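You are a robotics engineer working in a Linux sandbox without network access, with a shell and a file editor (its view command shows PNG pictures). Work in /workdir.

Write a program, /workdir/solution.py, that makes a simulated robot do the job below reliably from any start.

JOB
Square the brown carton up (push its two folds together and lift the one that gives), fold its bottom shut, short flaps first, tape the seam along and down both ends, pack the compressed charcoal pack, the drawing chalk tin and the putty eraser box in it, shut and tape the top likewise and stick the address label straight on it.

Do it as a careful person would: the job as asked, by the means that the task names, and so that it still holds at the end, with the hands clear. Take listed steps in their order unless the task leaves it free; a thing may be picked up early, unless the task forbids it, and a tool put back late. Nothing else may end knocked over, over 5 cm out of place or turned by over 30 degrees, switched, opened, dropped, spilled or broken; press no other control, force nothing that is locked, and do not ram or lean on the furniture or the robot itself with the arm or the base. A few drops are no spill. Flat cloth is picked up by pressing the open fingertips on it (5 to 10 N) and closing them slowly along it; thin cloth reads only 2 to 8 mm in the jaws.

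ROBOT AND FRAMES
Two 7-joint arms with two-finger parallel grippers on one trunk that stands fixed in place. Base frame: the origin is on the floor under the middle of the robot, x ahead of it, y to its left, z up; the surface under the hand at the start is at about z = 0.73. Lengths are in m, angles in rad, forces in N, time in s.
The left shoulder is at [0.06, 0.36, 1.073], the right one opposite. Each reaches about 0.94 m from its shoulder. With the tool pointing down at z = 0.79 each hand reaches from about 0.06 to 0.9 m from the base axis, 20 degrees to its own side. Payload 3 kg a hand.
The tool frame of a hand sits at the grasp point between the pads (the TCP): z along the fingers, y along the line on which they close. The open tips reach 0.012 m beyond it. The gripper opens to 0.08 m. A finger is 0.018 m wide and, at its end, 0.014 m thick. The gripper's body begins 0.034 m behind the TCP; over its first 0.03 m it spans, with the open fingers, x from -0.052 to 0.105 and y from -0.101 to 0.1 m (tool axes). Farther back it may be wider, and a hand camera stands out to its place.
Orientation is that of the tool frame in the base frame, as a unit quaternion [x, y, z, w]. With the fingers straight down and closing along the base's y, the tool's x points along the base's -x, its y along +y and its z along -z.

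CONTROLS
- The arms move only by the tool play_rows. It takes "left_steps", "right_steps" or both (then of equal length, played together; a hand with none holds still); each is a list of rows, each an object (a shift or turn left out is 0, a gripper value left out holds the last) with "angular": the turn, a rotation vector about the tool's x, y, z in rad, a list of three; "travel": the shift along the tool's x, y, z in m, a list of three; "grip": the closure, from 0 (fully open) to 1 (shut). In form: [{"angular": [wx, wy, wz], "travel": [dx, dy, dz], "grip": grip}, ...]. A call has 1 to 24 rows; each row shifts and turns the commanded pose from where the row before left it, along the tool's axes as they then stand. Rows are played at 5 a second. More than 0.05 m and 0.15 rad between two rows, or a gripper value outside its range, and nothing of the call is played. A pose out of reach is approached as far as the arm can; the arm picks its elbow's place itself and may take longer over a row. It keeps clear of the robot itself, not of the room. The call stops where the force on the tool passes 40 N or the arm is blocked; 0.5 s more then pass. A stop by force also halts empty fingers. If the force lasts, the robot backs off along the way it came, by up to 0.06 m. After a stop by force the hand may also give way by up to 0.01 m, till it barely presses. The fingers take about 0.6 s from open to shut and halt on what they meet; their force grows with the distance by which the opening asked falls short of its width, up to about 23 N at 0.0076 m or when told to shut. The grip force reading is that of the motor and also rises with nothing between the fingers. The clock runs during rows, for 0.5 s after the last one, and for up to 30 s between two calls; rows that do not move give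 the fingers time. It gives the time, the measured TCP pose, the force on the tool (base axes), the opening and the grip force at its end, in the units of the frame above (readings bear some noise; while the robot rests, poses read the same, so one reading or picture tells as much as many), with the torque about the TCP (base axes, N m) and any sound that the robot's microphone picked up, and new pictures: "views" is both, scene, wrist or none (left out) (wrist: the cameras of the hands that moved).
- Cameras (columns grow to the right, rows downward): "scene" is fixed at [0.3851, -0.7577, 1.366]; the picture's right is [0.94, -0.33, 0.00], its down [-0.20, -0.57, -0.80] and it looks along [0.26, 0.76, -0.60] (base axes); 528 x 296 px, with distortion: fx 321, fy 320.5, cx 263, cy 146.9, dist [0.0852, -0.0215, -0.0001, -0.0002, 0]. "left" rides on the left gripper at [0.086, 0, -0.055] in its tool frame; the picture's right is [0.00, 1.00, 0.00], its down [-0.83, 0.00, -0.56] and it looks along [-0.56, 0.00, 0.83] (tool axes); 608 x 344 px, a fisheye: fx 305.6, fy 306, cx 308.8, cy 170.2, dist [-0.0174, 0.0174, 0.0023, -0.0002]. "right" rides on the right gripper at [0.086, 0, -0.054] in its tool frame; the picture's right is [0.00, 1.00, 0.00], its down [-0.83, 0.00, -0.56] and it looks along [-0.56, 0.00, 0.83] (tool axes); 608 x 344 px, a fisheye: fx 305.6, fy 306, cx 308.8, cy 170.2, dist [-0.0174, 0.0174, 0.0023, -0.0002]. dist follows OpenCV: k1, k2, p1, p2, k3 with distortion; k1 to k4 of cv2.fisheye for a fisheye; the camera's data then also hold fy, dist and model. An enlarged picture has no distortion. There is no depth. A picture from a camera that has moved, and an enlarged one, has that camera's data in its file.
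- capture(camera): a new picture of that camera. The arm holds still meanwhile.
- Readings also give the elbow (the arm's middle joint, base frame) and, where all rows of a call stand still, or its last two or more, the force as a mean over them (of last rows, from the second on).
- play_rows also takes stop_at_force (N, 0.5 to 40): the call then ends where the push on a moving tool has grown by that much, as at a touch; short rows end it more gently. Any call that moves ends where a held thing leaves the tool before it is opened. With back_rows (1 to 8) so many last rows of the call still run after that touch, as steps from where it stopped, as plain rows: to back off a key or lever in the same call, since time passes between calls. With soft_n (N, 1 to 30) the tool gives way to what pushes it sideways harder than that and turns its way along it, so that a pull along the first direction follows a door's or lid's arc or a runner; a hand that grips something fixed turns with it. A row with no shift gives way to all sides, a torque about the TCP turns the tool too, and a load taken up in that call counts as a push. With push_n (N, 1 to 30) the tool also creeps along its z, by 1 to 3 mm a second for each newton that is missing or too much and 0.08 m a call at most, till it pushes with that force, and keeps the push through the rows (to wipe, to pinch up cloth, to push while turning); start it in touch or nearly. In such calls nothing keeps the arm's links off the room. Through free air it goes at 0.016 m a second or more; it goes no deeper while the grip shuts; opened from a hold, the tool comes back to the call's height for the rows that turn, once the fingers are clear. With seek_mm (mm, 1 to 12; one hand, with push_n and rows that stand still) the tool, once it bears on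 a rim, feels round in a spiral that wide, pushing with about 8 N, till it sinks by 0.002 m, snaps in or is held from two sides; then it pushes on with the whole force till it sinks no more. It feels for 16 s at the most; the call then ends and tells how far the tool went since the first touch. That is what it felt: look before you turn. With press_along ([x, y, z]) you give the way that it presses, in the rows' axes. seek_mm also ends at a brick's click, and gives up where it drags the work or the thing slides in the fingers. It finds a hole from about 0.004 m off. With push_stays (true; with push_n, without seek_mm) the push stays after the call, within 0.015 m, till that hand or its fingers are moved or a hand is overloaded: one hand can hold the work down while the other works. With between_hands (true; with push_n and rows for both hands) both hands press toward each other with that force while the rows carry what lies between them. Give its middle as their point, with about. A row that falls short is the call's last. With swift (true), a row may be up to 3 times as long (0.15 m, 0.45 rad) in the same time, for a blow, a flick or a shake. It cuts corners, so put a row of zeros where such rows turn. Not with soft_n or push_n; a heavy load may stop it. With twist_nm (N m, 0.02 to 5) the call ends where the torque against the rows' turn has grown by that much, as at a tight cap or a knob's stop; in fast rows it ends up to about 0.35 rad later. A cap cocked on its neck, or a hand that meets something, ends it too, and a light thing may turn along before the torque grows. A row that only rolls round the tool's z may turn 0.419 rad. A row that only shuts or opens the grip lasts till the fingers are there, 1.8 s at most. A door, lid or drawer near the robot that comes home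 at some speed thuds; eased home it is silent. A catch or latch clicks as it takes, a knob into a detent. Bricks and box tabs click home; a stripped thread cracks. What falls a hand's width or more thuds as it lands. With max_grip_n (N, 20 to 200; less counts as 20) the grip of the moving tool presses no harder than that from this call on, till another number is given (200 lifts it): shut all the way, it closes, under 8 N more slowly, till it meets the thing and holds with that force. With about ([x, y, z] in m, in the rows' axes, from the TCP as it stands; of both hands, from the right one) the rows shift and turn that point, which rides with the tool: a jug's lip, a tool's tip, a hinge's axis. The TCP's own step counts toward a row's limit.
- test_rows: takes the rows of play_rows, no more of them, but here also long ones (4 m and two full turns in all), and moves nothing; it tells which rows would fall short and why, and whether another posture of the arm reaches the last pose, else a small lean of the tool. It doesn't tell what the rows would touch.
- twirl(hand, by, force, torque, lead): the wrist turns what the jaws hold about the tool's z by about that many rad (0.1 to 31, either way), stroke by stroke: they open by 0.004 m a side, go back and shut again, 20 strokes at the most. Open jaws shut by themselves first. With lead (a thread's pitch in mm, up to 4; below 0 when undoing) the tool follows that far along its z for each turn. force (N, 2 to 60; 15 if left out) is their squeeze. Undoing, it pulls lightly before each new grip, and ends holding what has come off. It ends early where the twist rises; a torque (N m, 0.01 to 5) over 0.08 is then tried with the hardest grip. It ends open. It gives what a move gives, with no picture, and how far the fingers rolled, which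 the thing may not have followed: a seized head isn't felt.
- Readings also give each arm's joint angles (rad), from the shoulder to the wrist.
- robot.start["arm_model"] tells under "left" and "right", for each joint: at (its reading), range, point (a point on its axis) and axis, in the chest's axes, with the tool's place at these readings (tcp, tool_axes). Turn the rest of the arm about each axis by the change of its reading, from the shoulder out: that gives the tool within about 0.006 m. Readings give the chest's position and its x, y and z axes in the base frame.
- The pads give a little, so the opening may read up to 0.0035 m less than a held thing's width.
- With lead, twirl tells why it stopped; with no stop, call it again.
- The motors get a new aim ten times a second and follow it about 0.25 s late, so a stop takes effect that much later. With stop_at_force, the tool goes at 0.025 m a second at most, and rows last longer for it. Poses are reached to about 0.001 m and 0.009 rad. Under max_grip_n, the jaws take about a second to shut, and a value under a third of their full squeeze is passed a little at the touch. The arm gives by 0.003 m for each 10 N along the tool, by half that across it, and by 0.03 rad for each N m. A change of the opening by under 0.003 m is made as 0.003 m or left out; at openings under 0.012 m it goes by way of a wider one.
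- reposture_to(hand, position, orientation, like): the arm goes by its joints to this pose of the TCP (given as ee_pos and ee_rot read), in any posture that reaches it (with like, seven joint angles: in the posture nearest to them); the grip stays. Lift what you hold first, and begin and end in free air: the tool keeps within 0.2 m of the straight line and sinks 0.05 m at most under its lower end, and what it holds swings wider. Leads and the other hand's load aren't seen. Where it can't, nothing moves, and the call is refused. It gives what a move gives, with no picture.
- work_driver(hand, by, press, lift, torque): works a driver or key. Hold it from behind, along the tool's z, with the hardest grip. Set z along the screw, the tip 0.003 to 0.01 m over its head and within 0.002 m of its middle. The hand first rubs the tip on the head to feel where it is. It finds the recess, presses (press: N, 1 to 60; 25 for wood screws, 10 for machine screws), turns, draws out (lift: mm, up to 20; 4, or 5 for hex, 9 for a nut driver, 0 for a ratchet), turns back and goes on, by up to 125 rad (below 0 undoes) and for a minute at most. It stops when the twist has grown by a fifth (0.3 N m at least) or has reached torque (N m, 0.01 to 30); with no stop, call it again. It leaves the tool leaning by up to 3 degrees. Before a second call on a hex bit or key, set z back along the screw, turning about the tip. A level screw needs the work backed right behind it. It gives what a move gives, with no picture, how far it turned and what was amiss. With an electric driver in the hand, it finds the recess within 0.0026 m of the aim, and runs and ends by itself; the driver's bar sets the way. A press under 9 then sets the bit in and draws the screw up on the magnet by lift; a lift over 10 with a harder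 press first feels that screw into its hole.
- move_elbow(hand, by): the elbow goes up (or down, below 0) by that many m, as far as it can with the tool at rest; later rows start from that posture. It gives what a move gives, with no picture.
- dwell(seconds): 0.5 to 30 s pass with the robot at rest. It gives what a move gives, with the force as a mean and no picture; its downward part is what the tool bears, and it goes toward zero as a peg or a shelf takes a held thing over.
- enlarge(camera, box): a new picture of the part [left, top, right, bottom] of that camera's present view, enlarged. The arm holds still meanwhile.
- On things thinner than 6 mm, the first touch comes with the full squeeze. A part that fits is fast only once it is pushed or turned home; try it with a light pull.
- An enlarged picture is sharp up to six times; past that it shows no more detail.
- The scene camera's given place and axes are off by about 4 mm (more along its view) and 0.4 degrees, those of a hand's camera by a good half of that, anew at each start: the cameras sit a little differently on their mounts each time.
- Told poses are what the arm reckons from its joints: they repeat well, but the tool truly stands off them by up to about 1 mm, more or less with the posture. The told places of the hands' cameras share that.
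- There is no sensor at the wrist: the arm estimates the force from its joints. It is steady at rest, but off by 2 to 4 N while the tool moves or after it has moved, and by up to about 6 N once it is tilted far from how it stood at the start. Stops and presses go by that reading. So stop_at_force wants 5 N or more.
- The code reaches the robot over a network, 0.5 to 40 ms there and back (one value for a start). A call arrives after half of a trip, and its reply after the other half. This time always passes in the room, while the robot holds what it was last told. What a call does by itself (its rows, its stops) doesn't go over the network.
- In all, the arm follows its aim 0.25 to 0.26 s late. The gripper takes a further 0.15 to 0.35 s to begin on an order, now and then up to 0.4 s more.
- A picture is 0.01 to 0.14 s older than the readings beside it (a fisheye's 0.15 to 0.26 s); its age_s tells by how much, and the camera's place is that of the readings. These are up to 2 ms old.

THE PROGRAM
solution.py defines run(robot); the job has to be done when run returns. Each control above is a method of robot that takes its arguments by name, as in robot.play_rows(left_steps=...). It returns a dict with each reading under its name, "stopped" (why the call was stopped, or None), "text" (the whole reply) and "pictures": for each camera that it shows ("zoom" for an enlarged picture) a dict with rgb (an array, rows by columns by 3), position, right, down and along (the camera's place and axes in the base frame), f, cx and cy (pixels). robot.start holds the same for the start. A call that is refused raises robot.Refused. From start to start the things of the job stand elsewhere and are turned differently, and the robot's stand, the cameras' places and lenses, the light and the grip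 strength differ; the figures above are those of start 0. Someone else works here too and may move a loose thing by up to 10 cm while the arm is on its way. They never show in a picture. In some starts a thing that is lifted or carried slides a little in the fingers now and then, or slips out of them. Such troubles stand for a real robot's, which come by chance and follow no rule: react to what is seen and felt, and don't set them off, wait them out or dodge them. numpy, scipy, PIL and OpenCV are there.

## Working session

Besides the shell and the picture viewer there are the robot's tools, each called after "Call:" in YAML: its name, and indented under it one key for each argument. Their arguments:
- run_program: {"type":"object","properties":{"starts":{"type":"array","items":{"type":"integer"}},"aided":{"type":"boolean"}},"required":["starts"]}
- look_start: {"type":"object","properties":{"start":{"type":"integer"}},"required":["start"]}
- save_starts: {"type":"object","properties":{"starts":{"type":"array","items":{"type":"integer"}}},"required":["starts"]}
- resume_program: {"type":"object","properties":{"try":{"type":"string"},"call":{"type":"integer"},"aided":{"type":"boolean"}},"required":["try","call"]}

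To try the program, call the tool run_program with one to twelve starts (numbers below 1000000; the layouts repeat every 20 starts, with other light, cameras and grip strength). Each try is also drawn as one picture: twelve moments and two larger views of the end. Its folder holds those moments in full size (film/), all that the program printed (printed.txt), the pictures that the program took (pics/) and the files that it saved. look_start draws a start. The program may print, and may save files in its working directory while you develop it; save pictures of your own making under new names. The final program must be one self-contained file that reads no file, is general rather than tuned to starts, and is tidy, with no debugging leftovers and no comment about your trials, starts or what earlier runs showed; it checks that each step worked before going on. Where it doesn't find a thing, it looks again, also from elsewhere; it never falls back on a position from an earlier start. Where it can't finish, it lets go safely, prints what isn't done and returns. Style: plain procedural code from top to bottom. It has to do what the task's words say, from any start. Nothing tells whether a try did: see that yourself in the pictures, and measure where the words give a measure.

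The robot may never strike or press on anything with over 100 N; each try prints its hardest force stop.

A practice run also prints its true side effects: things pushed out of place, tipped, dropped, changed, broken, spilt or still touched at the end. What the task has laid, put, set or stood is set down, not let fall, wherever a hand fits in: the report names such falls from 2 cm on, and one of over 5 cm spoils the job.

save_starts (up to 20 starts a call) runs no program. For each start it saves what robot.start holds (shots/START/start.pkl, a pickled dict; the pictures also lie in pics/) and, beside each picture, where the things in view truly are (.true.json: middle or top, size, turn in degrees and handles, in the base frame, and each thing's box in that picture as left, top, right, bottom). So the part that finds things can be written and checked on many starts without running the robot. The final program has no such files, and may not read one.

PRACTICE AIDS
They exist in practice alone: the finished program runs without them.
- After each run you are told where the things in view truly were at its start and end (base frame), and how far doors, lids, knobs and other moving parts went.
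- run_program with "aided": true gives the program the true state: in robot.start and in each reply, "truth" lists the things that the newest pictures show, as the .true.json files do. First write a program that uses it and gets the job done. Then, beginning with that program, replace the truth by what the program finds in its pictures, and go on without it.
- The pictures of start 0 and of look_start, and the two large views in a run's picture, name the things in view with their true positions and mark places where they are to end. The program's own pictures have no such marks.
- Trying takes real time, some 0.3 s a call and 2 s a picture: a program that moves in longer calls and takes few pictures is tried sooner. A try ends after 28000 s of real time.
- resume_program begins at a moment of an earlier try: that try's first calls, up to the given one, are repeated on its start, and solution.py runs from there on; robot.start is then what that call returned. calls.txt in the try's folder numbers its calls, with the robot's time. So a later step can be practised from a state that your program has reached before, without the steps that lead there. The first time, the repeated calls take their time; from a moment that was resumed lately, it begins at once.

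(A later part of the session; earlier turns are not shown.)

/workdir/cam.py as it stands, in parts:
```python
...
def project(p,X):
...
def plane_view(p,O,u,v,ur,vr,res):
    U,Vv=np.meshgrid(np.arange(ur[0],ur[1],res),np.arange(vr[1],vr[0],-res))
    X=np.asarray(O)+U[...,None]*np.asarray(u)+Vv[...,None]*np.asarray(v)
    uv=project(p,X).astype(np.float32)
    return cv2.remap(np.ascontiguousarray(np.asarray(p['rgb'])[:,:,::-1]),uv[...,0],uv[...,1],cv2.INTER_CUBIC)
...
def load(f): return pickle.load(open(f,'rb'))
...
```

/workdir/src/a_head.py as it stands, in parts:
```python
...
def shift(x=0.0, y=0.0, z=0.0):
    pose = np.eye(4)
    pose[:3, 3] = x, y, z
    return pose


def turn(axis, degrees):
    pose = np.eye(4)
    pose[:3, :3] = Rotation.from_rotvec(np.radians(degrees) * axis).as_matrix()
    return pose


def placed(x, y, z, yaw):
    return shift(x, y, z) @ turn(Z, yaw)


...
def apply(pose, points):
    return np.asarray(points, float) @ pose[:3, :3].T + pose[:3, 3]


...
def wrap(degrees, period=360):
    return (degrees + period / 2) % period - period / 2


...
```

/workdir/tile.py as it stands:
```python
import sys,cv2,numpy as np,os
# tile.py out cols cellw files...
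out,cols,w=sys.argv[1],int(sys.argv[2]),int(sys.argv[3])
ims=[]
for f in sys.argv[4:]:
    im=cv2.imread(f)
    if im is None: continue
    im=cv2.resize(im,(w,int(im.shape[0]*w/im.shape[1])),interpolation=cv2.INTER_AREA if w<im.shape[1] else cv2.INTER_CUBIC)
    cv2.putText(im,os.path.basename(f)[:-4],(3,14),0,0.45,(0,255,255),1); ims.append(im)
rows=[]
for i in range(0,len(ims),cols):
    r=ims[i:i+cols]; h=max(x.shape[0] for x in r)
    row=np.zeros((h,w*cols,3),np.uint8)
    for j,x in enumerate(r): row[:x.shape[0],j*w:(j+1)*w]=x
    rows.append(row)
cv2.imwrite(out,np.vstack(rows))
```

View /workdir/v/a.png

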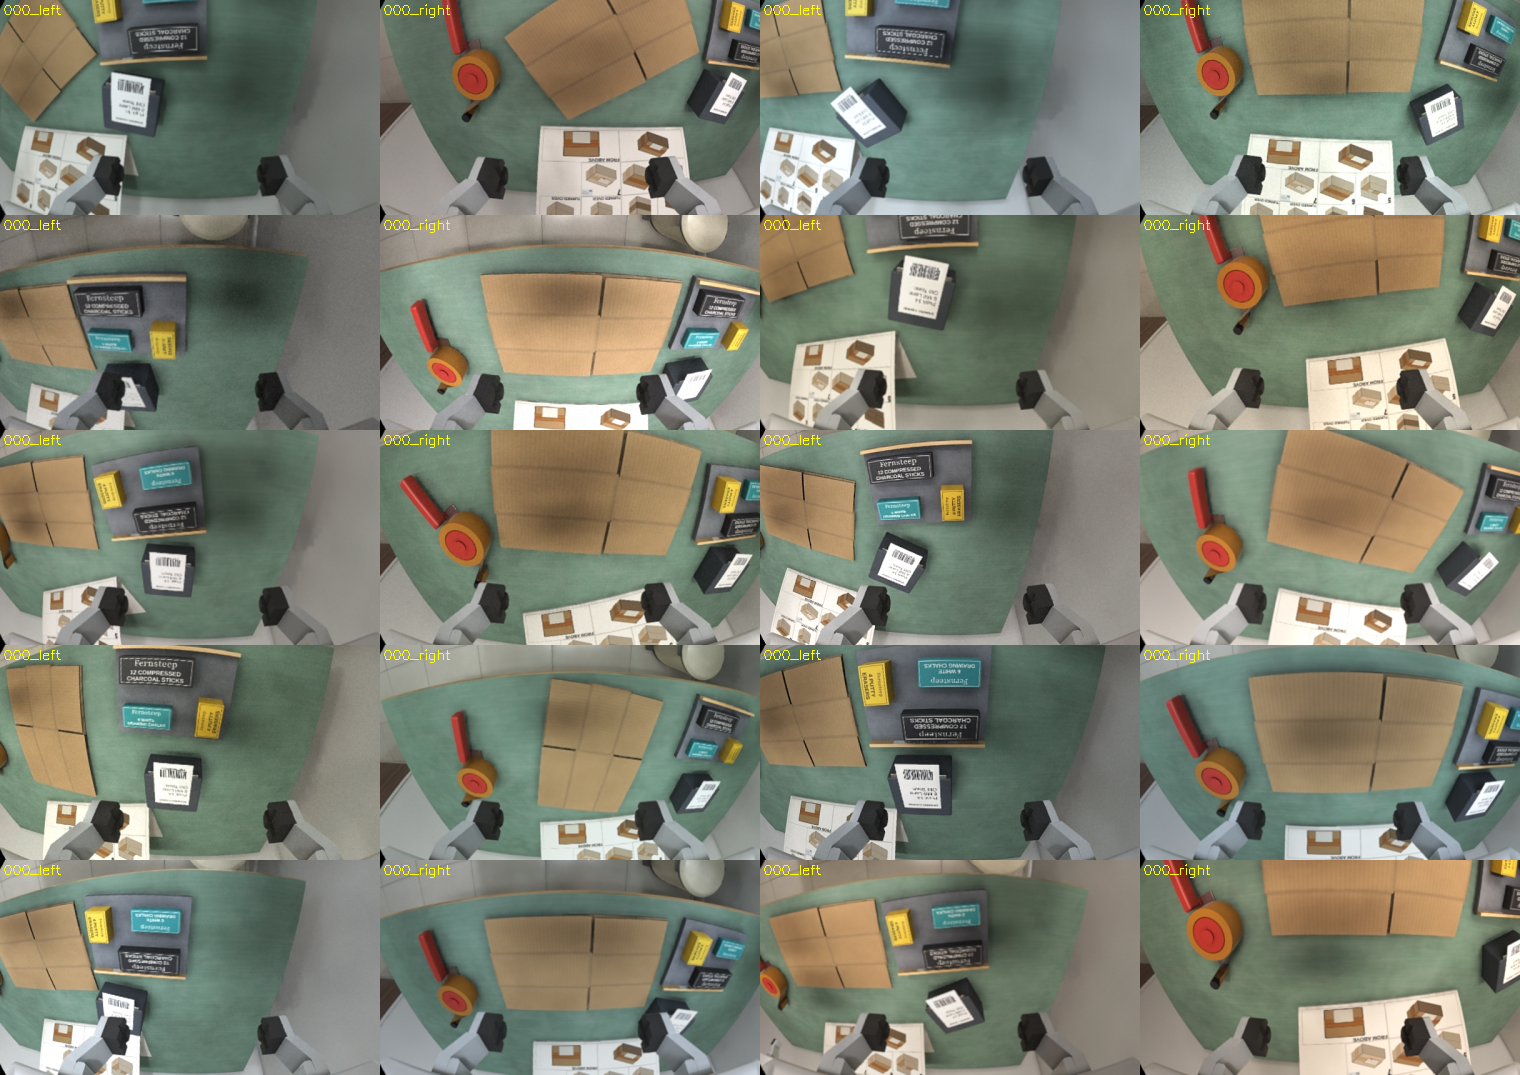

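```bash
cd /workdir; cat > t4.py <<'E'
import json,glob,numpy as np,cam,cv2
out={}
def rect(t,sx,sy,z):
    a=np.radians(t['yaw']); u=np.array([np.cos(a),np.sin(a),0]); v=np.array([-np.sin(a),np.cos(a),0])
    return np.array([np.r_[t['centre'][:2],z]+i*sx*u+j*sy*v for i in np.linspace(-1,1,9) for j in np.linspace(-1,1,9)])
tabs=[];edges=[]
for s in range(40):
    T={}
    for f in sorted(glob.glob(f'shots/{s}/pics/*.true.json')):
        t=json.load(open(f)); t=t['things'] if isinstance(t,dict) else t
        T.update({a['name']:a for a in t})
    st=cam.load(f'shots/{s}/start.pkl')
    for h in ('left','right'):
        p=st['pictures'][h]; im=np.asarray(p['rgb']).astype(float)+2
        l=np.log(im); u=l[...,0]-l[...,1]; v=l[...,2]-l[...,1]
        g=(u<-0.15)&(v<0.08); tab=np.median(im[g],0); tabs.append(tab)
        def add(n,P):
            uv=cam.project(p,P).round().astype(int); ok=(uv[:,0]>=0)&(uv[:,0]<608)&(uv[:,1]>=0)&(uv[:,1]<240)
            if ok.mean()>0.9:
                c=np.log(np.median(im[uv[ok,1],uv[ok,0]],0)/tab); out.setdefault(n,[]).append((c[0]-c[1],c[2]-c[1],c.mean()))
        for n,z in (('brown carton',.737),('compressed charcoal pack',.772),('drawing chalk tin',.77),('putty eraser box',.782),('address label',.805)):
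            if n in T: add(n,rect(T[n],T[n]['size'][0]*.42,T[n]['size'][1]*.42,z))
        if 'order board' in T:
            b=dict(T['order board']); add('board',rect(b,0.003,0.003,.748))
        if 'label feeder' in T: add('feeder',rect(T['label feeder'],0.05,0.002,.804)[np.r_[0:9,72:81]])
        if 'red tape gun' in T:
            t=T['red tape gun']; add('handle',rect(dict(t,centre=t['handles'][0]),0.03,0.004,.77))
        c=np.log(im/tab); U=c[...,0]-c[...,1]; Vv=c[...,2]-c[...,1]
        m=(U>0.8)&(U<1.15)&(Vv<-0.8)
        if m.sum()>300: out.setdefault('orange',[]).append((np.median(U[m]),np.median(Vv[m]),np.median(c.mean(-1)[m])))
        out.setdefault('table5',[]).append((np.percentile(U[g],3),np.percentile(Vv[g],3),np.percentile(c.mean(-1)[g],3)))
        out.setdefault('table95',[]).append((np.percentile(U[g],97),np.percentile(Vv[g],97),np.percentile(c.mean(-1)[g],97)))
        if h=='right':
            m=cam.plane_view(p,[0,0,0.73],[0,-1,0],[1,0,0],(0.5,1.2),(0.6,0.8),0.004).astype(float)+2
            gg=(np.abs(np.log(m[...,2]/m[...,1])-np.log(tab[0]/tab[1]))<0.12).mean(0)>0.3; edges.append(round(0.5+0.004*np.nonzero(gg)[0].max(),2))
np.set_printoptions(precision=2,suppress=True,linewidth=150)
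t=np.array(tabs); print('table',t.min(0),np.median(t,0),t.max(0),np.log(t[:,0]/t[:,1]).min(),np.log(t[:,0]/t[:,1]).max(),np.log(t[:,2]/t[:,1]).min(),np.log(t[:,2]/t[:,1]).max())
for k,v in out.items(): v=np.array(v); print('%-26s'%k,len(v),v.min(0),np.median(v,0),v.max(0))
print(edges); print({k:v for k,v in p.items() if k!='rgb'})
E
python3 t4.py
```

```text
table [74. 93. 82.] [100.  122.5 106. ] [149. 180. 161.] -0.28483712031954966 -0.15006069457573323 -0.2269100341096867 -0.023167059281534418
brown carton               76 [ 0.36 -0.2  -0.04] [ 0.4  -0.19  0.16] [ 0.45 -0.15  0.36]
compressed charcoal pack   64 [ 0.17  0.01 -1.11] [ 0.21  0.13 -0.34] [0.28 0.17 0.14]
address label              38 [0.17 0.08 0.54] [0.21 0.13 0.77] [0.24 0.2  0.96]
board                      63 [ 0.15  0.1  -0.47] [ 0.18  0.17 -0.05] [0.23 0.19 0.16]
feeder                     23 [ 0.08  0.17 -0.49] [ 0.15  0.2  -0.28] [ 0.2   0.23 -0.02]
table5                     80 [-0.55 -0.2  -3.76] [-0.04 -0.03 -0.37] [-0.01 -0.01 -0.21]
table95                    80 [0.   0.01 0.13] [0.04 0.05 0.22] [0.06 0.18 0.38]
putty eraser box           59 [ 0.19 -0.99 -0.16] [ 0.35 -0.77  0.32] [ 0.41 -0.44  0.53]
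drawing chalk tin          42 [-0.59  0.13 -0.34] [-0.44  0.16  0.1 ] [-0.16  0.18  0.32]
handle                     6 [ 1.16  0.   -0.35] [ 1.25  0.03 -0.33] [ 1.29  0.04 -0.25]
[np.float64(0.81), np.float64(0.77), np.float64(0.82), np.float64(0.86), np.float64(0.77), np.float64(0.84), np.float64(0.87), np.float64(0.88), np.float64(0.86), np.float64(0.76), np.float64(0.86), np.float64(0.86), np.float64(0.87), np.float64(0.81), np.float64(0.8), np.float64(0.87), np.float64(0.86), np.float64(0.81), np.float64(0.86), np.float64(0.77), np.float64(0.82), np.float64(0.76), np.float64(0.82), np.float64(0.86), np.float64(0.77), np.float64(0.87), np.float64(0.86), np.float64(0.87), np.float64(0.87), np.float64(0.76), np.float64(0.85), np.float64(0.87), np.float64(0.87), np.float64(0.81), np.float64(0.82), np.float64(0.87), np.float64(0.87), np.float64(0.8), np.float64(0.84), np.float64(0.74)]
{'position': array([ 0.56, -0.18,  1.03]), 'right': array([0., 1., 0.]), 'down': array([ 0.83, -0.  ,  0.56]), 'along': array([ 0.56, -0.  , -0.83]), 'f': 305.6, 'cx': 308.8, 'cy': 170.2, 'fy': 306.0, 'dist': array([-0.02,  0.02,  0.  , -0.  ]), 'model': 'fisheye', 'age_s': 0.2}
```

```bash
cd /workdir
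cat > src/b_shapes.py <<'E'
# ---------------------------------------------------------------- shapes, as arrays of four-cornered faces

BLOCK_FACES = np.array([[[int(bit) for bit in f"{corner:03b}"] for corner in face] for face in
                        ((0, 1, 3, 2), (4, 5, 7, 6), (0, 1, 5, 4), (2, 3, 7, 6), (0, 2, 6, 4), (1, 3, 7, 5))])


def block(pose, low, high):
    return apply(pose, np.where(BLOCK_FACES, high, low))


def carton_shape(corner=90, upper=(0, 0, 0, 0), lower=0):
    """corner is the angle between the walls; upper, how far the left, right, far and near flaps are folded in."""
    x, y = HALF_WIDTH * cos(corner), HALF_WIDTH * sin(corner)
    walls = ((placed(x, y, 0, 0), HALF_LENGTH, LONG_HINGE, LONG_FLAP),
             (placed(-x, -y, 0, 180), HALF_LENGTH, LONG_HINGE, LONG_FLAP),
             (placed(HALF_LENGTH, 0, 0, corner - 180), HALF_WIDTH, SHORT_HINGE, SHORT_FLAP),
             (placed(-HALF_LENGTH, 0, 0, corner), HALF_WIDTH, SHORT_HINGE, SHORT_FLAP))
    faces = []
    for (wall, half, hinge, flap), fold in zip(walls, upper):
        faces.append(block(wall, (-half, 0, -hinge), (half, CARD, hinge)))
        for end, angle in ((wall, fold), (wall @ turn(Y, 180), lower)):
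            faces.append(block(end @ shift(z=hinge) @ turn(X, angle), (0.002 - half, 0, 0), (half - 0.002, CARD, flap)))
    return np.concatenate(faces)


def lying_frame(x, y, yaw, corner):
    """The carton's frame when it lies on the long wall whose middle is at x, y."""
    return placed(x, y, TABLE + CARD, yaw) @ turn(X, 90) @ shift(HALF_WIDTH * cos(corner), HALF_WIDTH * sin(corner))


def lying_shape(x, y, yaw, corner):
    return apply(lying_frame(x, y, yaw, corner), carton_shape(corner))


def flat_shape(x, y, yaw, corner=2):
    """The flat carton, with the middle between its two folds at x, y."""
    return lying_shape(x - HALF_WIDTH * cos(yaw), y - HALF_WIDTH * sin(yaw), yaw, corner)


def gun_shape(pose):
    """The tape gun's red parts: its handle, and the hub of the roll."""
    rim = [(0.035 + HUB[0] * cos(a), 0.0135 + HUB[0] * sin(a), HUB[1]) for a in range(0, 361, 20)]
    hub = [[(0.035, 0.0135, HUB[1])] + rim[i:i + 3] for i in range(0, 18, 2)]
    return np.concatenate([block(pose, *HANDLE_BOX), apply(pose, hub)])


def item_shape(pose, size):
    """A box whose frame lies in the middle of its underside."""
    return block(pose, (-size[0] / 2, -size[1] / 2, 0), (size[0] / 2, size[1] / 2, size[2]))


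def label_shape(pose):
    return item_shape(pose, (*LABEL_SIZE, 0))[-1:]


E
cat > src/d_vision.py <<'E'
# ---------------------------------------------------------------- seeing

def ramp(values, zero, one):
    return np.clip((values - zero) / (one - zero), 0, 1)


def project(view, points):
    """Fisheye pixels of points in the base frame."""
    x, y, z = np.moveaxis(apply(np.linalg.inv(view["camera"]), points), -1, 0)
    radius = np.hypot(x, y) + 1e-9
    angle = np.arctan2(radius, z)
    scale = angle * np.polyval([*view["dist"][3::-1], 1], angle ** 2) / radius
    return np.stack([view["cx"] + view["f"] * x * scale, view["cy"] + view["fy"] * y * scale], axis=-1)


def make_view(hand, picture, tool, opening):
    """A picture with its camera's pose, its colours balanced on the green table, and the fingers blanked out."""
    view = {key: picture[key] for key in ("f", "fy", "cx", "cy", "dist")}
    told = np.eye(4)
    told[:3] = np.column_stack([picture[key] for key in ("right", "down", "along", "position")])
    told[:3, :3] = Rotation.from_matrix(told[:3, :3]).as_matrix()
    view.update(hand=hand, told=told, camera=told @ STATE["mount"][hand])

    logs = np.log(cv2.GaussianBlur(np.asarray(picture["rgb"], np.float32), (0, 0), 0.6) + 3)
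    red, blue = logs[..., 0] - logs[..., 1], logs[..., 2] - logs[..., 1]
    greenish = (red > -0.36) & (red < -0.12) & (blue < 0.03) & (logs[..., 1] > 3.7)
    if greenish.mean() > 0.08:
        STATE["green"][hand] = np.median(logs[greenish], axis=0)
    logs = logs - STATE["green"][hand]
    view.update(red=logs[..., 0] - logs[..., 1] - 0.21, blue=logs[..., 2] - logs[..., 1] - 0.14,
                light=logs.mean(axis=2), hidden=np.zeros(red.shape, np.uint8))

    for side in (-1, 1):
        finger = [(x, side * (opening / 2 + y), z) for x in (-0.014, 0.014)
                  for y, z in ((-0.002, 0.015), (0.018, 0.015), (-0.002, -0.034), (0.042, -0.034))]
        cv2.fillConvexPoly(view["hidden"], cv2.convexHull(project(view, apply(tool, finger)).astype(np.int32)), 1)
    return view


def colour_map(view, colour):
    """How well each pixel fits a colour, from 0 to 1; not a number where the fingers hide the view."""
    red, blue, light = view["red"], view["blue"], view["light"]
    yellow = np.minimum(ramp(blue, -0.35, -0.75), ramp(red + 0.3 * blue, 0.06, -0.02))
    if colour == "brown":
        fits = np.minimum(ramp(red, -0.15, 0.13), ramp(blue, -0.1, -0.22)) * (1 - yellow)
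    elif colour == "green":
        fits = ramp(np.hypot(red + 0.21, blue + 0.14), 0.18, 0.1)
    elif colour == "orange":
        fits = np.minimum(ramp(red, 0.22, 0.36), ramp(blue, -0.45, -0.7))
    elif colour == "red":
        fits = np.minimum(ramp(red, 0.3, 0.8), ramp(red + blue, -0.1, 0.5))
    elif colour == "yellow":
        fits = yellow * ramp(red, -0.12, 0)
    elif colour == "teal":
        fits = ramp(red, -0.22, -0.5) * ramp(light, -1.6, -1.2)
    elif colour == "black":
        fits = ramp(light, -0.45, -0.95) * ramp(np.hypot(red, blue), 0.3, 0.2)
    else:
        fits = ramp(light, 0.15, 0.55) * ramp(np.hypot(red, blue), 0.26, 0.1)
    if colour in ("yellow", "teal", "black", "white"):
        fits = cv2.morphologyEx(fits, cv2.MORPH_CLOSE, cv2.getStructuringElement(cv2.MORPH_ELLIPSE, (9, 9)))
    return np.where(view["hidden"], np.nan, fits).astype(np.float32)


def sample(view, colour, points):
    """The colour's fit at a table of points in the base frame; not a number where they are out of sight."""
    if ("map", colour) not in view:
        view["map", colour] = colour_map(view, colour)
    pixels = project(view, points).astype(np.float32)
    return cv2.remap(view["map", colour], pixels[..., 0], pixels[..., 1], cv2.INTER_LINEAR, borderValue=np.nan)


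def on_edges(faces, edge, share):
    starts, ends = faces.reshape(-1, 3), np.roll(faces, -1, axis=1).reshape(-1, 3)
    return starts[edge] + share[:, None] * (ends - starts)[edge]


def outline(faces, view):
    """Spots on a shape's outline in a view: each one's edge, its share along that edge, and the way outward."""
    eye = view["camera"][:3, 3]
    runs = (np.roll(faces, -1, axis=1) - faces).reshape(-1, 3)
    counts = np.round(np.linalg.norm(runs, axis=1) / 0.008).astype(int)
    edge = np.repeat(np.arange(len(runs)), counts)
    share = np.concatenate([(np.arange(count) + 0.5) / max(count, 1) for count in counts])
    rays = on_edges(faces, edge, share) - eye
    across = np.cross(runs[edge], rays)
    across /= np.linalg.norm(across, axis=1, keepdims=True)
    fences = np.cross(faces - eye, runs.reshape(faces.shape)).reshape(-1, 3)

    def covered(step):
        sides = ((rays + step * across) @ fences.T > 0).reshape(len(rays), -1, 4).sum(axis=2)
        return (sides % 4 == 0).any(axis=1)

    ahead, behind = covered(0.0003) | covered(0.005), covered(-0.0003) | covered(-0.005)
    keep = ahead != behind
    return edge[keep], share[keep], np.where(ahead[:, None], -across, across)[keep]


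def edge_targets(faces, view, colour, span):
    """Where the colour ends near each visible spot of the outline, as (edge, share, way outward, point, offset)."""
    edge, share, outward = outline(faces, view)
    points = on_edges(faces, edge, share)
    offsets = np.arange(-span - 0.004, span + 0.00401, 0.00025)
    profiles = sample(view, colour, points[:, None] + offsets[:, None] * outward[:, None])
    seen = ~np.isnan(profiles[:, np.abs(offsets) < 0.004]).any(axis=1)
    kernel = np.sign(np.arange(16, -17, -1)) * np.hanning(35)[1:-1]
    drops = np.lib.stride_tricks.sliding_window_view(profiles, 33, axis=1) @ kernel / kernel[:16].sum()
    drops = np.nan_to_num(drops) * (1 - 0.3 * np.abs(offsets[16:-16]) / span)
    found = seen & (drops.max(axis=1) > 0.2)
    offset = offsets[16:-16][drops.argmax(axis=1)]
    targets = points + offset[:, None] * outward
    match = (found & (np.abs(offset) < 0.003)).sum() / max(seen.sum(), 0.4 * len(seen), 1)
    return edge[found], share[found], outward[found], targets[found], match


def fit(views, colour, shape, guess, spread, spans=(0.02, 0.012, 0.006, 0.004)):
    """Adjusts a shape's numbers till its outline lies on the colour's edges. Gives them, and the share that matches."""
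    guess, spread = np.array(guess, float), np.array(spread, float)
    steps = np.zeros(len(guess))
    for span in spans:
        targets = [edge_targets(shape(*guess + steps * spread), view, colour, span) for view in views]

        def misses(trial):
            faces = shape(*guess + trial * spread)
            return np.concatenate([trial] + [1000 * np.sum((on_edges(faces, edge, share) - points) * outward, axis=1)
                                             for edge, share, outward, points, _ in targets])

        steps = least_squares(misses, steps, loss="cauchy", f_scale=200 * span, max_nfev=8).x
    numbers = guess + steps * spread
    return numbers, np.mean([edge_targets(shape(*numbers), view, colour, 0.006)[-1] for view in views])


def search(views, colour, shape, guess, reach, yaws, step):
    """The x, y and yaw on a grid round the guess at which the shape best fits the colour."""
    line = np.arange(-np.ceil(reach / step), np.ceil(reach / step) + 1) * step
    moves = np.array([(x, y, 0) for x in line for y in line if np.hypot(x, y) < reach + step])
    best = (-np.inf, guess)
    for yaw in yaws:
        faces = shape(*guess[:2], guess[2] + yaw, *guess[3:])
        scores = np.zeros(len(moves))
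        for view in views:
            edge, share, outward = outline(faces, view)
            pick = np.linspace(0, len(edge) - 1, 60).astype(int)
            points = on_edges(faces, edge[pick], share[pick]) + moves[:, None]
            for side in (-1, 1):
                fits = sample(view, colour, points + side * step * outward[pick])
                scores -= side * np.nan_to_num(fits - 0.5).mean(axis=1)
        if scores.max() > best[0]:
            x, y, _ = moves[scores.argmax()]
            best = (scores.max(), (guess[0] + x, guess[1] + y, guess[2] + yaw, *guess[3:]))
    return best[1]


E
cat > t5.py <<'E'
import json,glob,cam,time,sys
for f in ('a_head','b_shapes','d_vision'): exec(open(f'src/{f}.py').read())
np.set_printoptions(precision=1,suppress=True,linewidth=170)
def load(s):
    T={}
    for f in sorted(glob.glob(f'shots/{s}/pics/*.true.json')):
        t=json.load(open(f)); t=t['things'] if isinstance(t,dict) else t
        T.update({a['name']:a for a in t})
    st=cam.load(f'shots/{s}/start.pkl'); STATE.update(mount={h:np.eye(4) for h in HANDS},green={}); V={}
    for h in HANDS:
        P=shift(*st[h+'_ee_pos']); P[:3,:3]=Rotation.from_quat(st[h+'_ee_rot']).as_matrix()
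        V[h]=make_view(h,st['pictures'][h],P,st[h+'_opening']); V[h]['rgb']=st['pictures'][h]['rgb']
    return T,V
def overlay(v,faces,z=1):
    im=cv2.resize(np.ascontiguousarray(v['rgb'][:,:,::-1]),None,fx=z,fy=z,interpolation=cv2.INTER_CUBIC)
    e,s,o=outline(faces,v)
    for u in project(v,on_edges(faces,e,s)): cv2.circle(im,tuple(int(round((a+0.5)*z-0.5)) for a in u),1,(255,0,255),-1)
    return im
if __name__=='__main__':
    ims=[]
    for s in (6,25):
        T,V=load(s)
        for h,cs in ((RIGHT,('brown','green','orange','red')),(LEFT,('yellow','teal','black','white'))):
            for c in cs:
                m=colour_map(V[h],c); im=(np.nan_to_num(m,nan=0.4)[...,None]*150+V[h]['rgb'][:,:,::-1]*0.4).astype(np.uint8); ims.append(cv2.resize(im,(380,215)))
    cv2.imwrite('v/a.png',np.vstack([np.hstack(ims[i:i+4]) for i in range(0,16,4)]))
    for s in range(0,40,3):
        T,V=load(s); t0=time.time(); vs=[V[RIGHT]]
        g=search(vs,'brown',flat_shape,(0.62,-0.22,-90),0.2,range(-90,90,10),0.02); t1=time.time()
        n,q=fit(vs,'brown',flat_shape,g,(0.03,0.03,10))
        c=T['brown carton']; a=c['yaw']; tr=np.array([c['centre'][0]+0.08*cos(a),c['centre'][1]+0.08*sin(a)])
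        print(s,(n[:2]-tr)*1000,'%.1f q %.2f t %.1f %.1f'%(wrap(n[2]-a,180),q,t1-t0,time.time()-t1))
E
python3 t5.py
```

```text
0 [-2.4  3.9] 0.1 q 0.96 t 0.5 0.2
3 [ 1.5 -1.9] 0.3 q 1.00 t 0.4 0.2
6 [-3.3 -4.6] 0.3 q 1.00 t 0.5 0.2
9 [0.6 1.3] -0.1 q 1.00 t 0.5 0.2
12 [2.2 1.5] 0.2 q 0.89 t 0.5 0.2
15 [ 0.7 -0.5] -0.5 q 0.98 t 0.5 0.2
18 [-0.6 -2.4] 0.3 q 1.00 t 0.5 0.2
21 [-3.5 -1.6] -0.6 q 1.00 t 0.5 0.2
24 [-2.6 -1.3] 0.4 q 1.00 t 0.5 0.2
27 [ 3.9 -4.4] -0.0 q 1.00 t 0.5 0.2
30 [-1.   2.3] -0.3 q 1.00 t 0.5 0.2
33 [0.9 1.2] 0.2 q 1.00 t 0.5 0.2
36 [0.1 2.7] 0.3 q 0.96 t 0.5 0.2
39 [-4.2  2.7] 0.1 q 1.00 t 0.5 0.2
```

View /workdir/v/a.png

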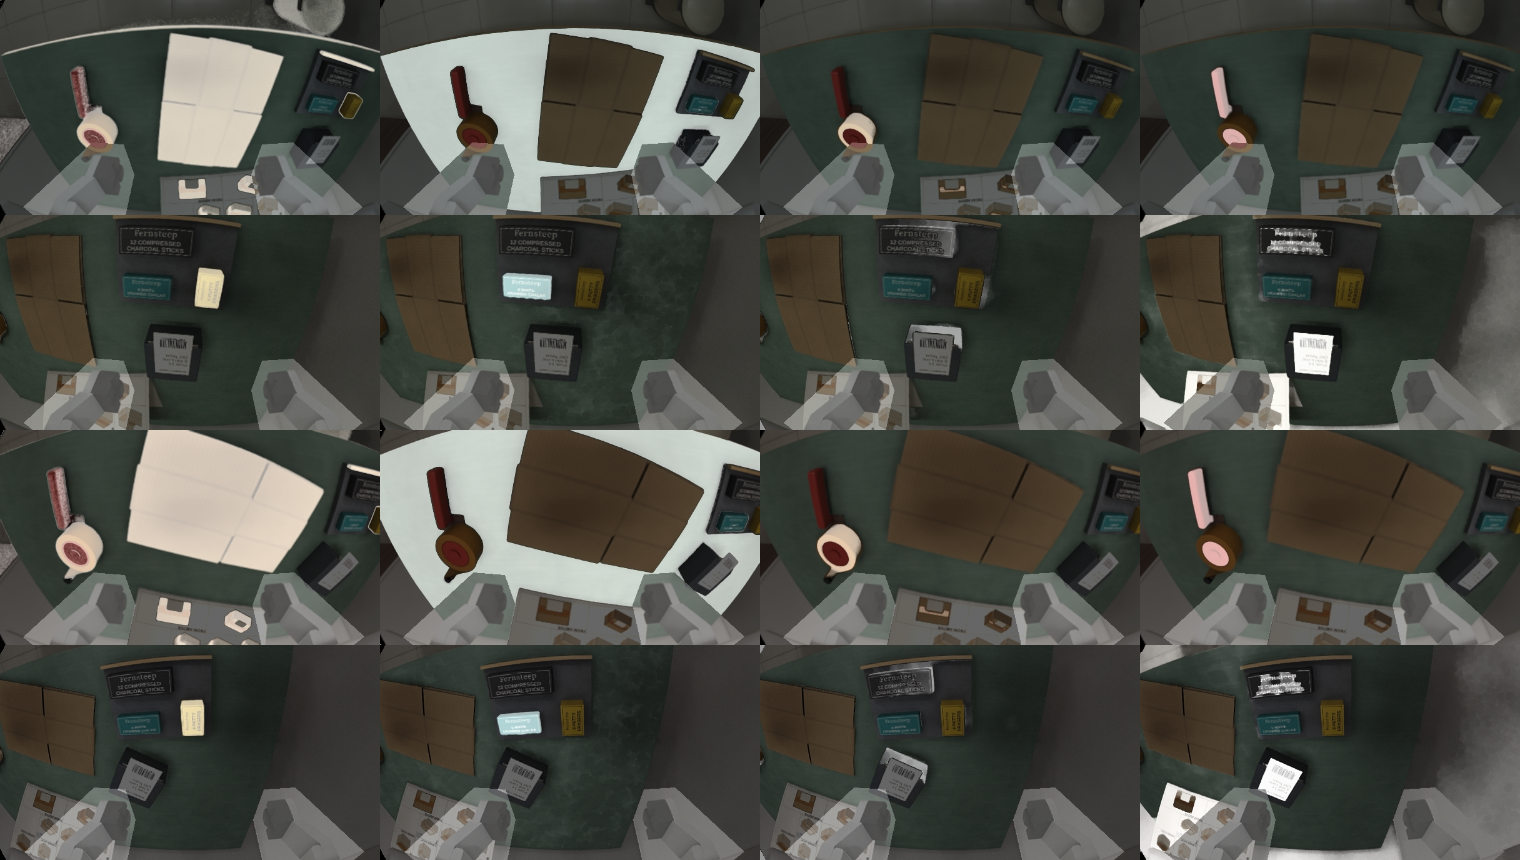

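```bash
cd /workdir; cat > t6.py <<'E'
from t5 import *
ims=[]; rows=[]
for s in range(40):
    T,V=load(s); v=V[LEFT]; t=T['compressed charcoal pack']; P=placed(*t['centre'][:2],0.772,t['yaw'])
    u=project(v,apply(P,[(x,y,0) for x in (-.08,.08) for y in (-.04,.04)]))
    if u.min()<0 or u[:,1].max()>250: continue
    g=np.stack(np.meshgrid(np.arange(-.1,.1,.001),np.arange(-.06,.06,.001),[0]),-1)[:,:,0]
    px=project(v,apply(P,g)).astype(np.float32)
    op=cv2.morphologyEx(v['light'],cv2.MORPH_OPEN,cv2.getStructuringElement(cv2.MORPH_ELLIPSE,(9,9)))
    l=cv2.remap(op,px[...,0],px[...,1],1); b=cv2.remap(cv2.GaussianBlur(v['blue'],(0,0),1.5),px[...,0],px[...,1],1)
    if len(ims)<12: ims.append(np.vstack([cv2.remap(np.ascontiguousarray(v['rgb'][:,:,::-1]),px[...,0],px[...,1],2),np.dstack([np.clip(200+l*130,0,255).astype(np.uint8)]*3)]))
    print(s,'in %.2f %.2f  beside %.2f %.2f %.2f  blue %.3f %.3f'%(np.median(l[42:78,42:158]),np.percentile(l[42:78,42:158],90),np.median(l[40:80,20:28]),np.median(l[40:80,172:178]),np.median(l[18:26,50:150]),np.median(b[42:78,42:158]),np.median(b[40:80,20:28])))
cv2.imwrite('v/a.png',np.vstack([np.hstack(ims[:6]),np.hstack(ims[6:12])]))
E
python3 t6.py | head -16; python3 tile.py v/b.png 2 608 runs/039_start14/gun.png runs/041_start14/l.png
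```

```text
0 in -0.33 -0.10  beside -0.33 0.22 0.04  blue -0.004 -0.002
1 in -0.59 -0.41  beside -0.38 0.10 -0.46  blue -0.016 -0.131
2 in -0.38 -0.17  beside 0.07 -0.20 0.10  blue 0.002 -0.273
4 in -0.60 -0.30  beside -0.70 0.17 -0.19  blue -0.011 0.006
6 in -0.42 -0.31  beside 0.09 -0.38 -0.07  blue -0.001 -0.105
7 in -0.60 -0.25  beside -0.56 0.07 -0.20  blue -0.018 -0.103
8 in -0.49 -0.33  beside -0.18 0.17 -0.82  blue -0.007 -0.048
9 in -0.49 -0.24  beside -0.44 0.09 -0.05  blue -0.010 -0.072
10 in -0.58 -0.39  beside -0.16 0.06 -0.38  blue -0.014 -0.093
13 in -0.45 -0.25  beside -0.34 0.15 -0.02  blue -0.001 -0.046
14 in -0.87 -0.73  beside -0.58 -0.07 -0.48  blue -0.023 -0.150
15 in -0.52 -0.32  beside -0.34 0.21 0.01  blue 0.008 0.035
16 in -0.56 -0.45  beside -0.34 0.22 0.02  blue 0.007 0.032
17 in -0.34 -0.19  beside -0.40 0.22 0.05  blue -0.016 0.011
18 in -0.72 -0.44  beside -0.61 0.03 -0.38  blue -0.012 -0.140
19 in -0.71 -0.56  beside -0.07 0.00 -1.33  blue -0.013 -0.141
```

View /workdir/v/a.png

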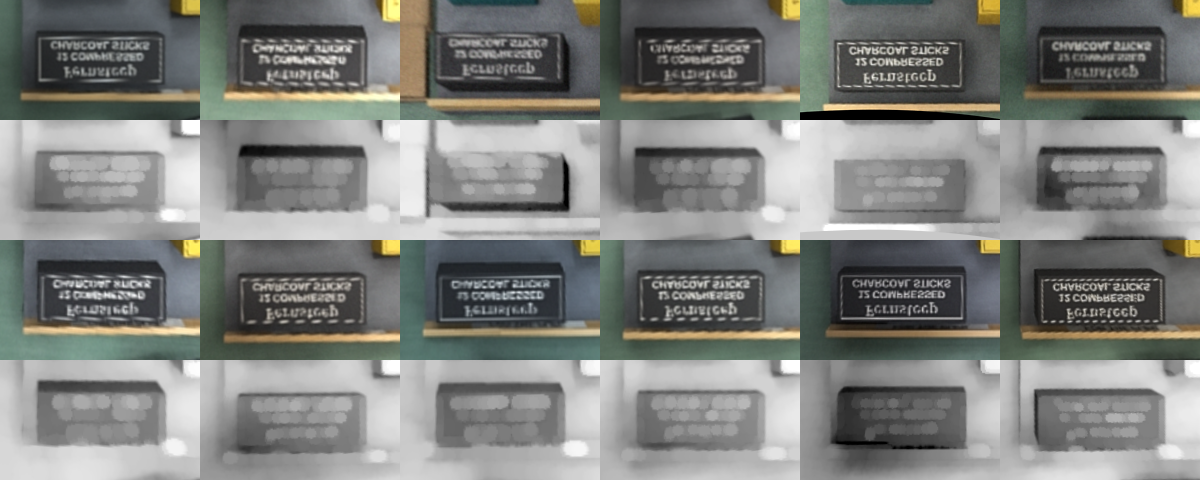

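View /workdir/v/b.png

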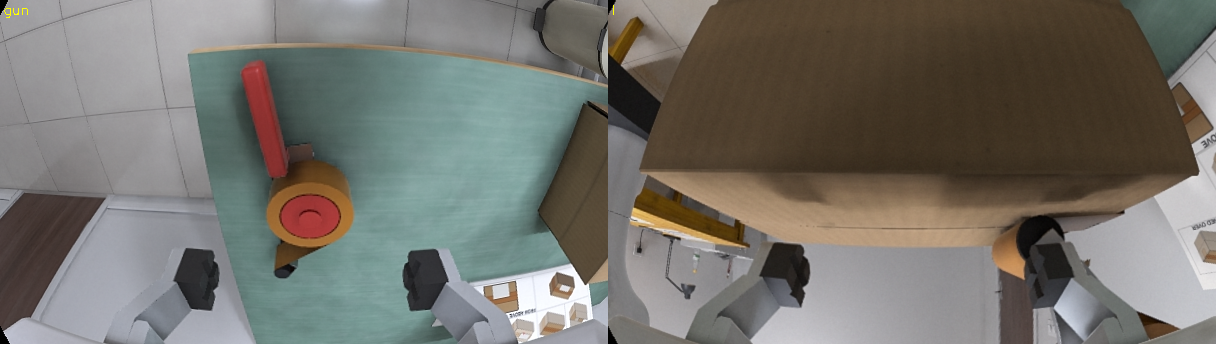

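```bash
cd /workdir; ls; ls src runs | head -100
```

```text
cam.py
e1.py
e_label.py
fl.sh
kin.py
lib0.py
pics
pr.sh
runs
shots
solution.py
src
start0
t1.py
t2.py
t3.py
t4.py
t5.py
t6.py
tile.py
v
runs:
002_start0
003_start0
004_start11
005_start14
006_start14
007_start14
008_start14
009_start14
010_start14
011_start14
012_start14
013_start14
014_start14
015_start14
016_start14
017_start14
018_start14
019_start14
020_start14
021_start14
022_start14
023_start14
024_start14
025_start14
026_start14
027_start14
028_start34
028_start54
029_start9
030_start14
031_start14
032_start14
033_start14
034_start14
035_start14
036_start14
037_start14
038_start14
039_start14
040_start14
041_start14
042_start14
043_start14
044_start14
045_start14
046_start14
047_start14
048_start14
049_start14
050_start14
051_start14
052_start14
053_start14
054_start14

src:
a_head.py
b_shapes.py
d_vision.py
```

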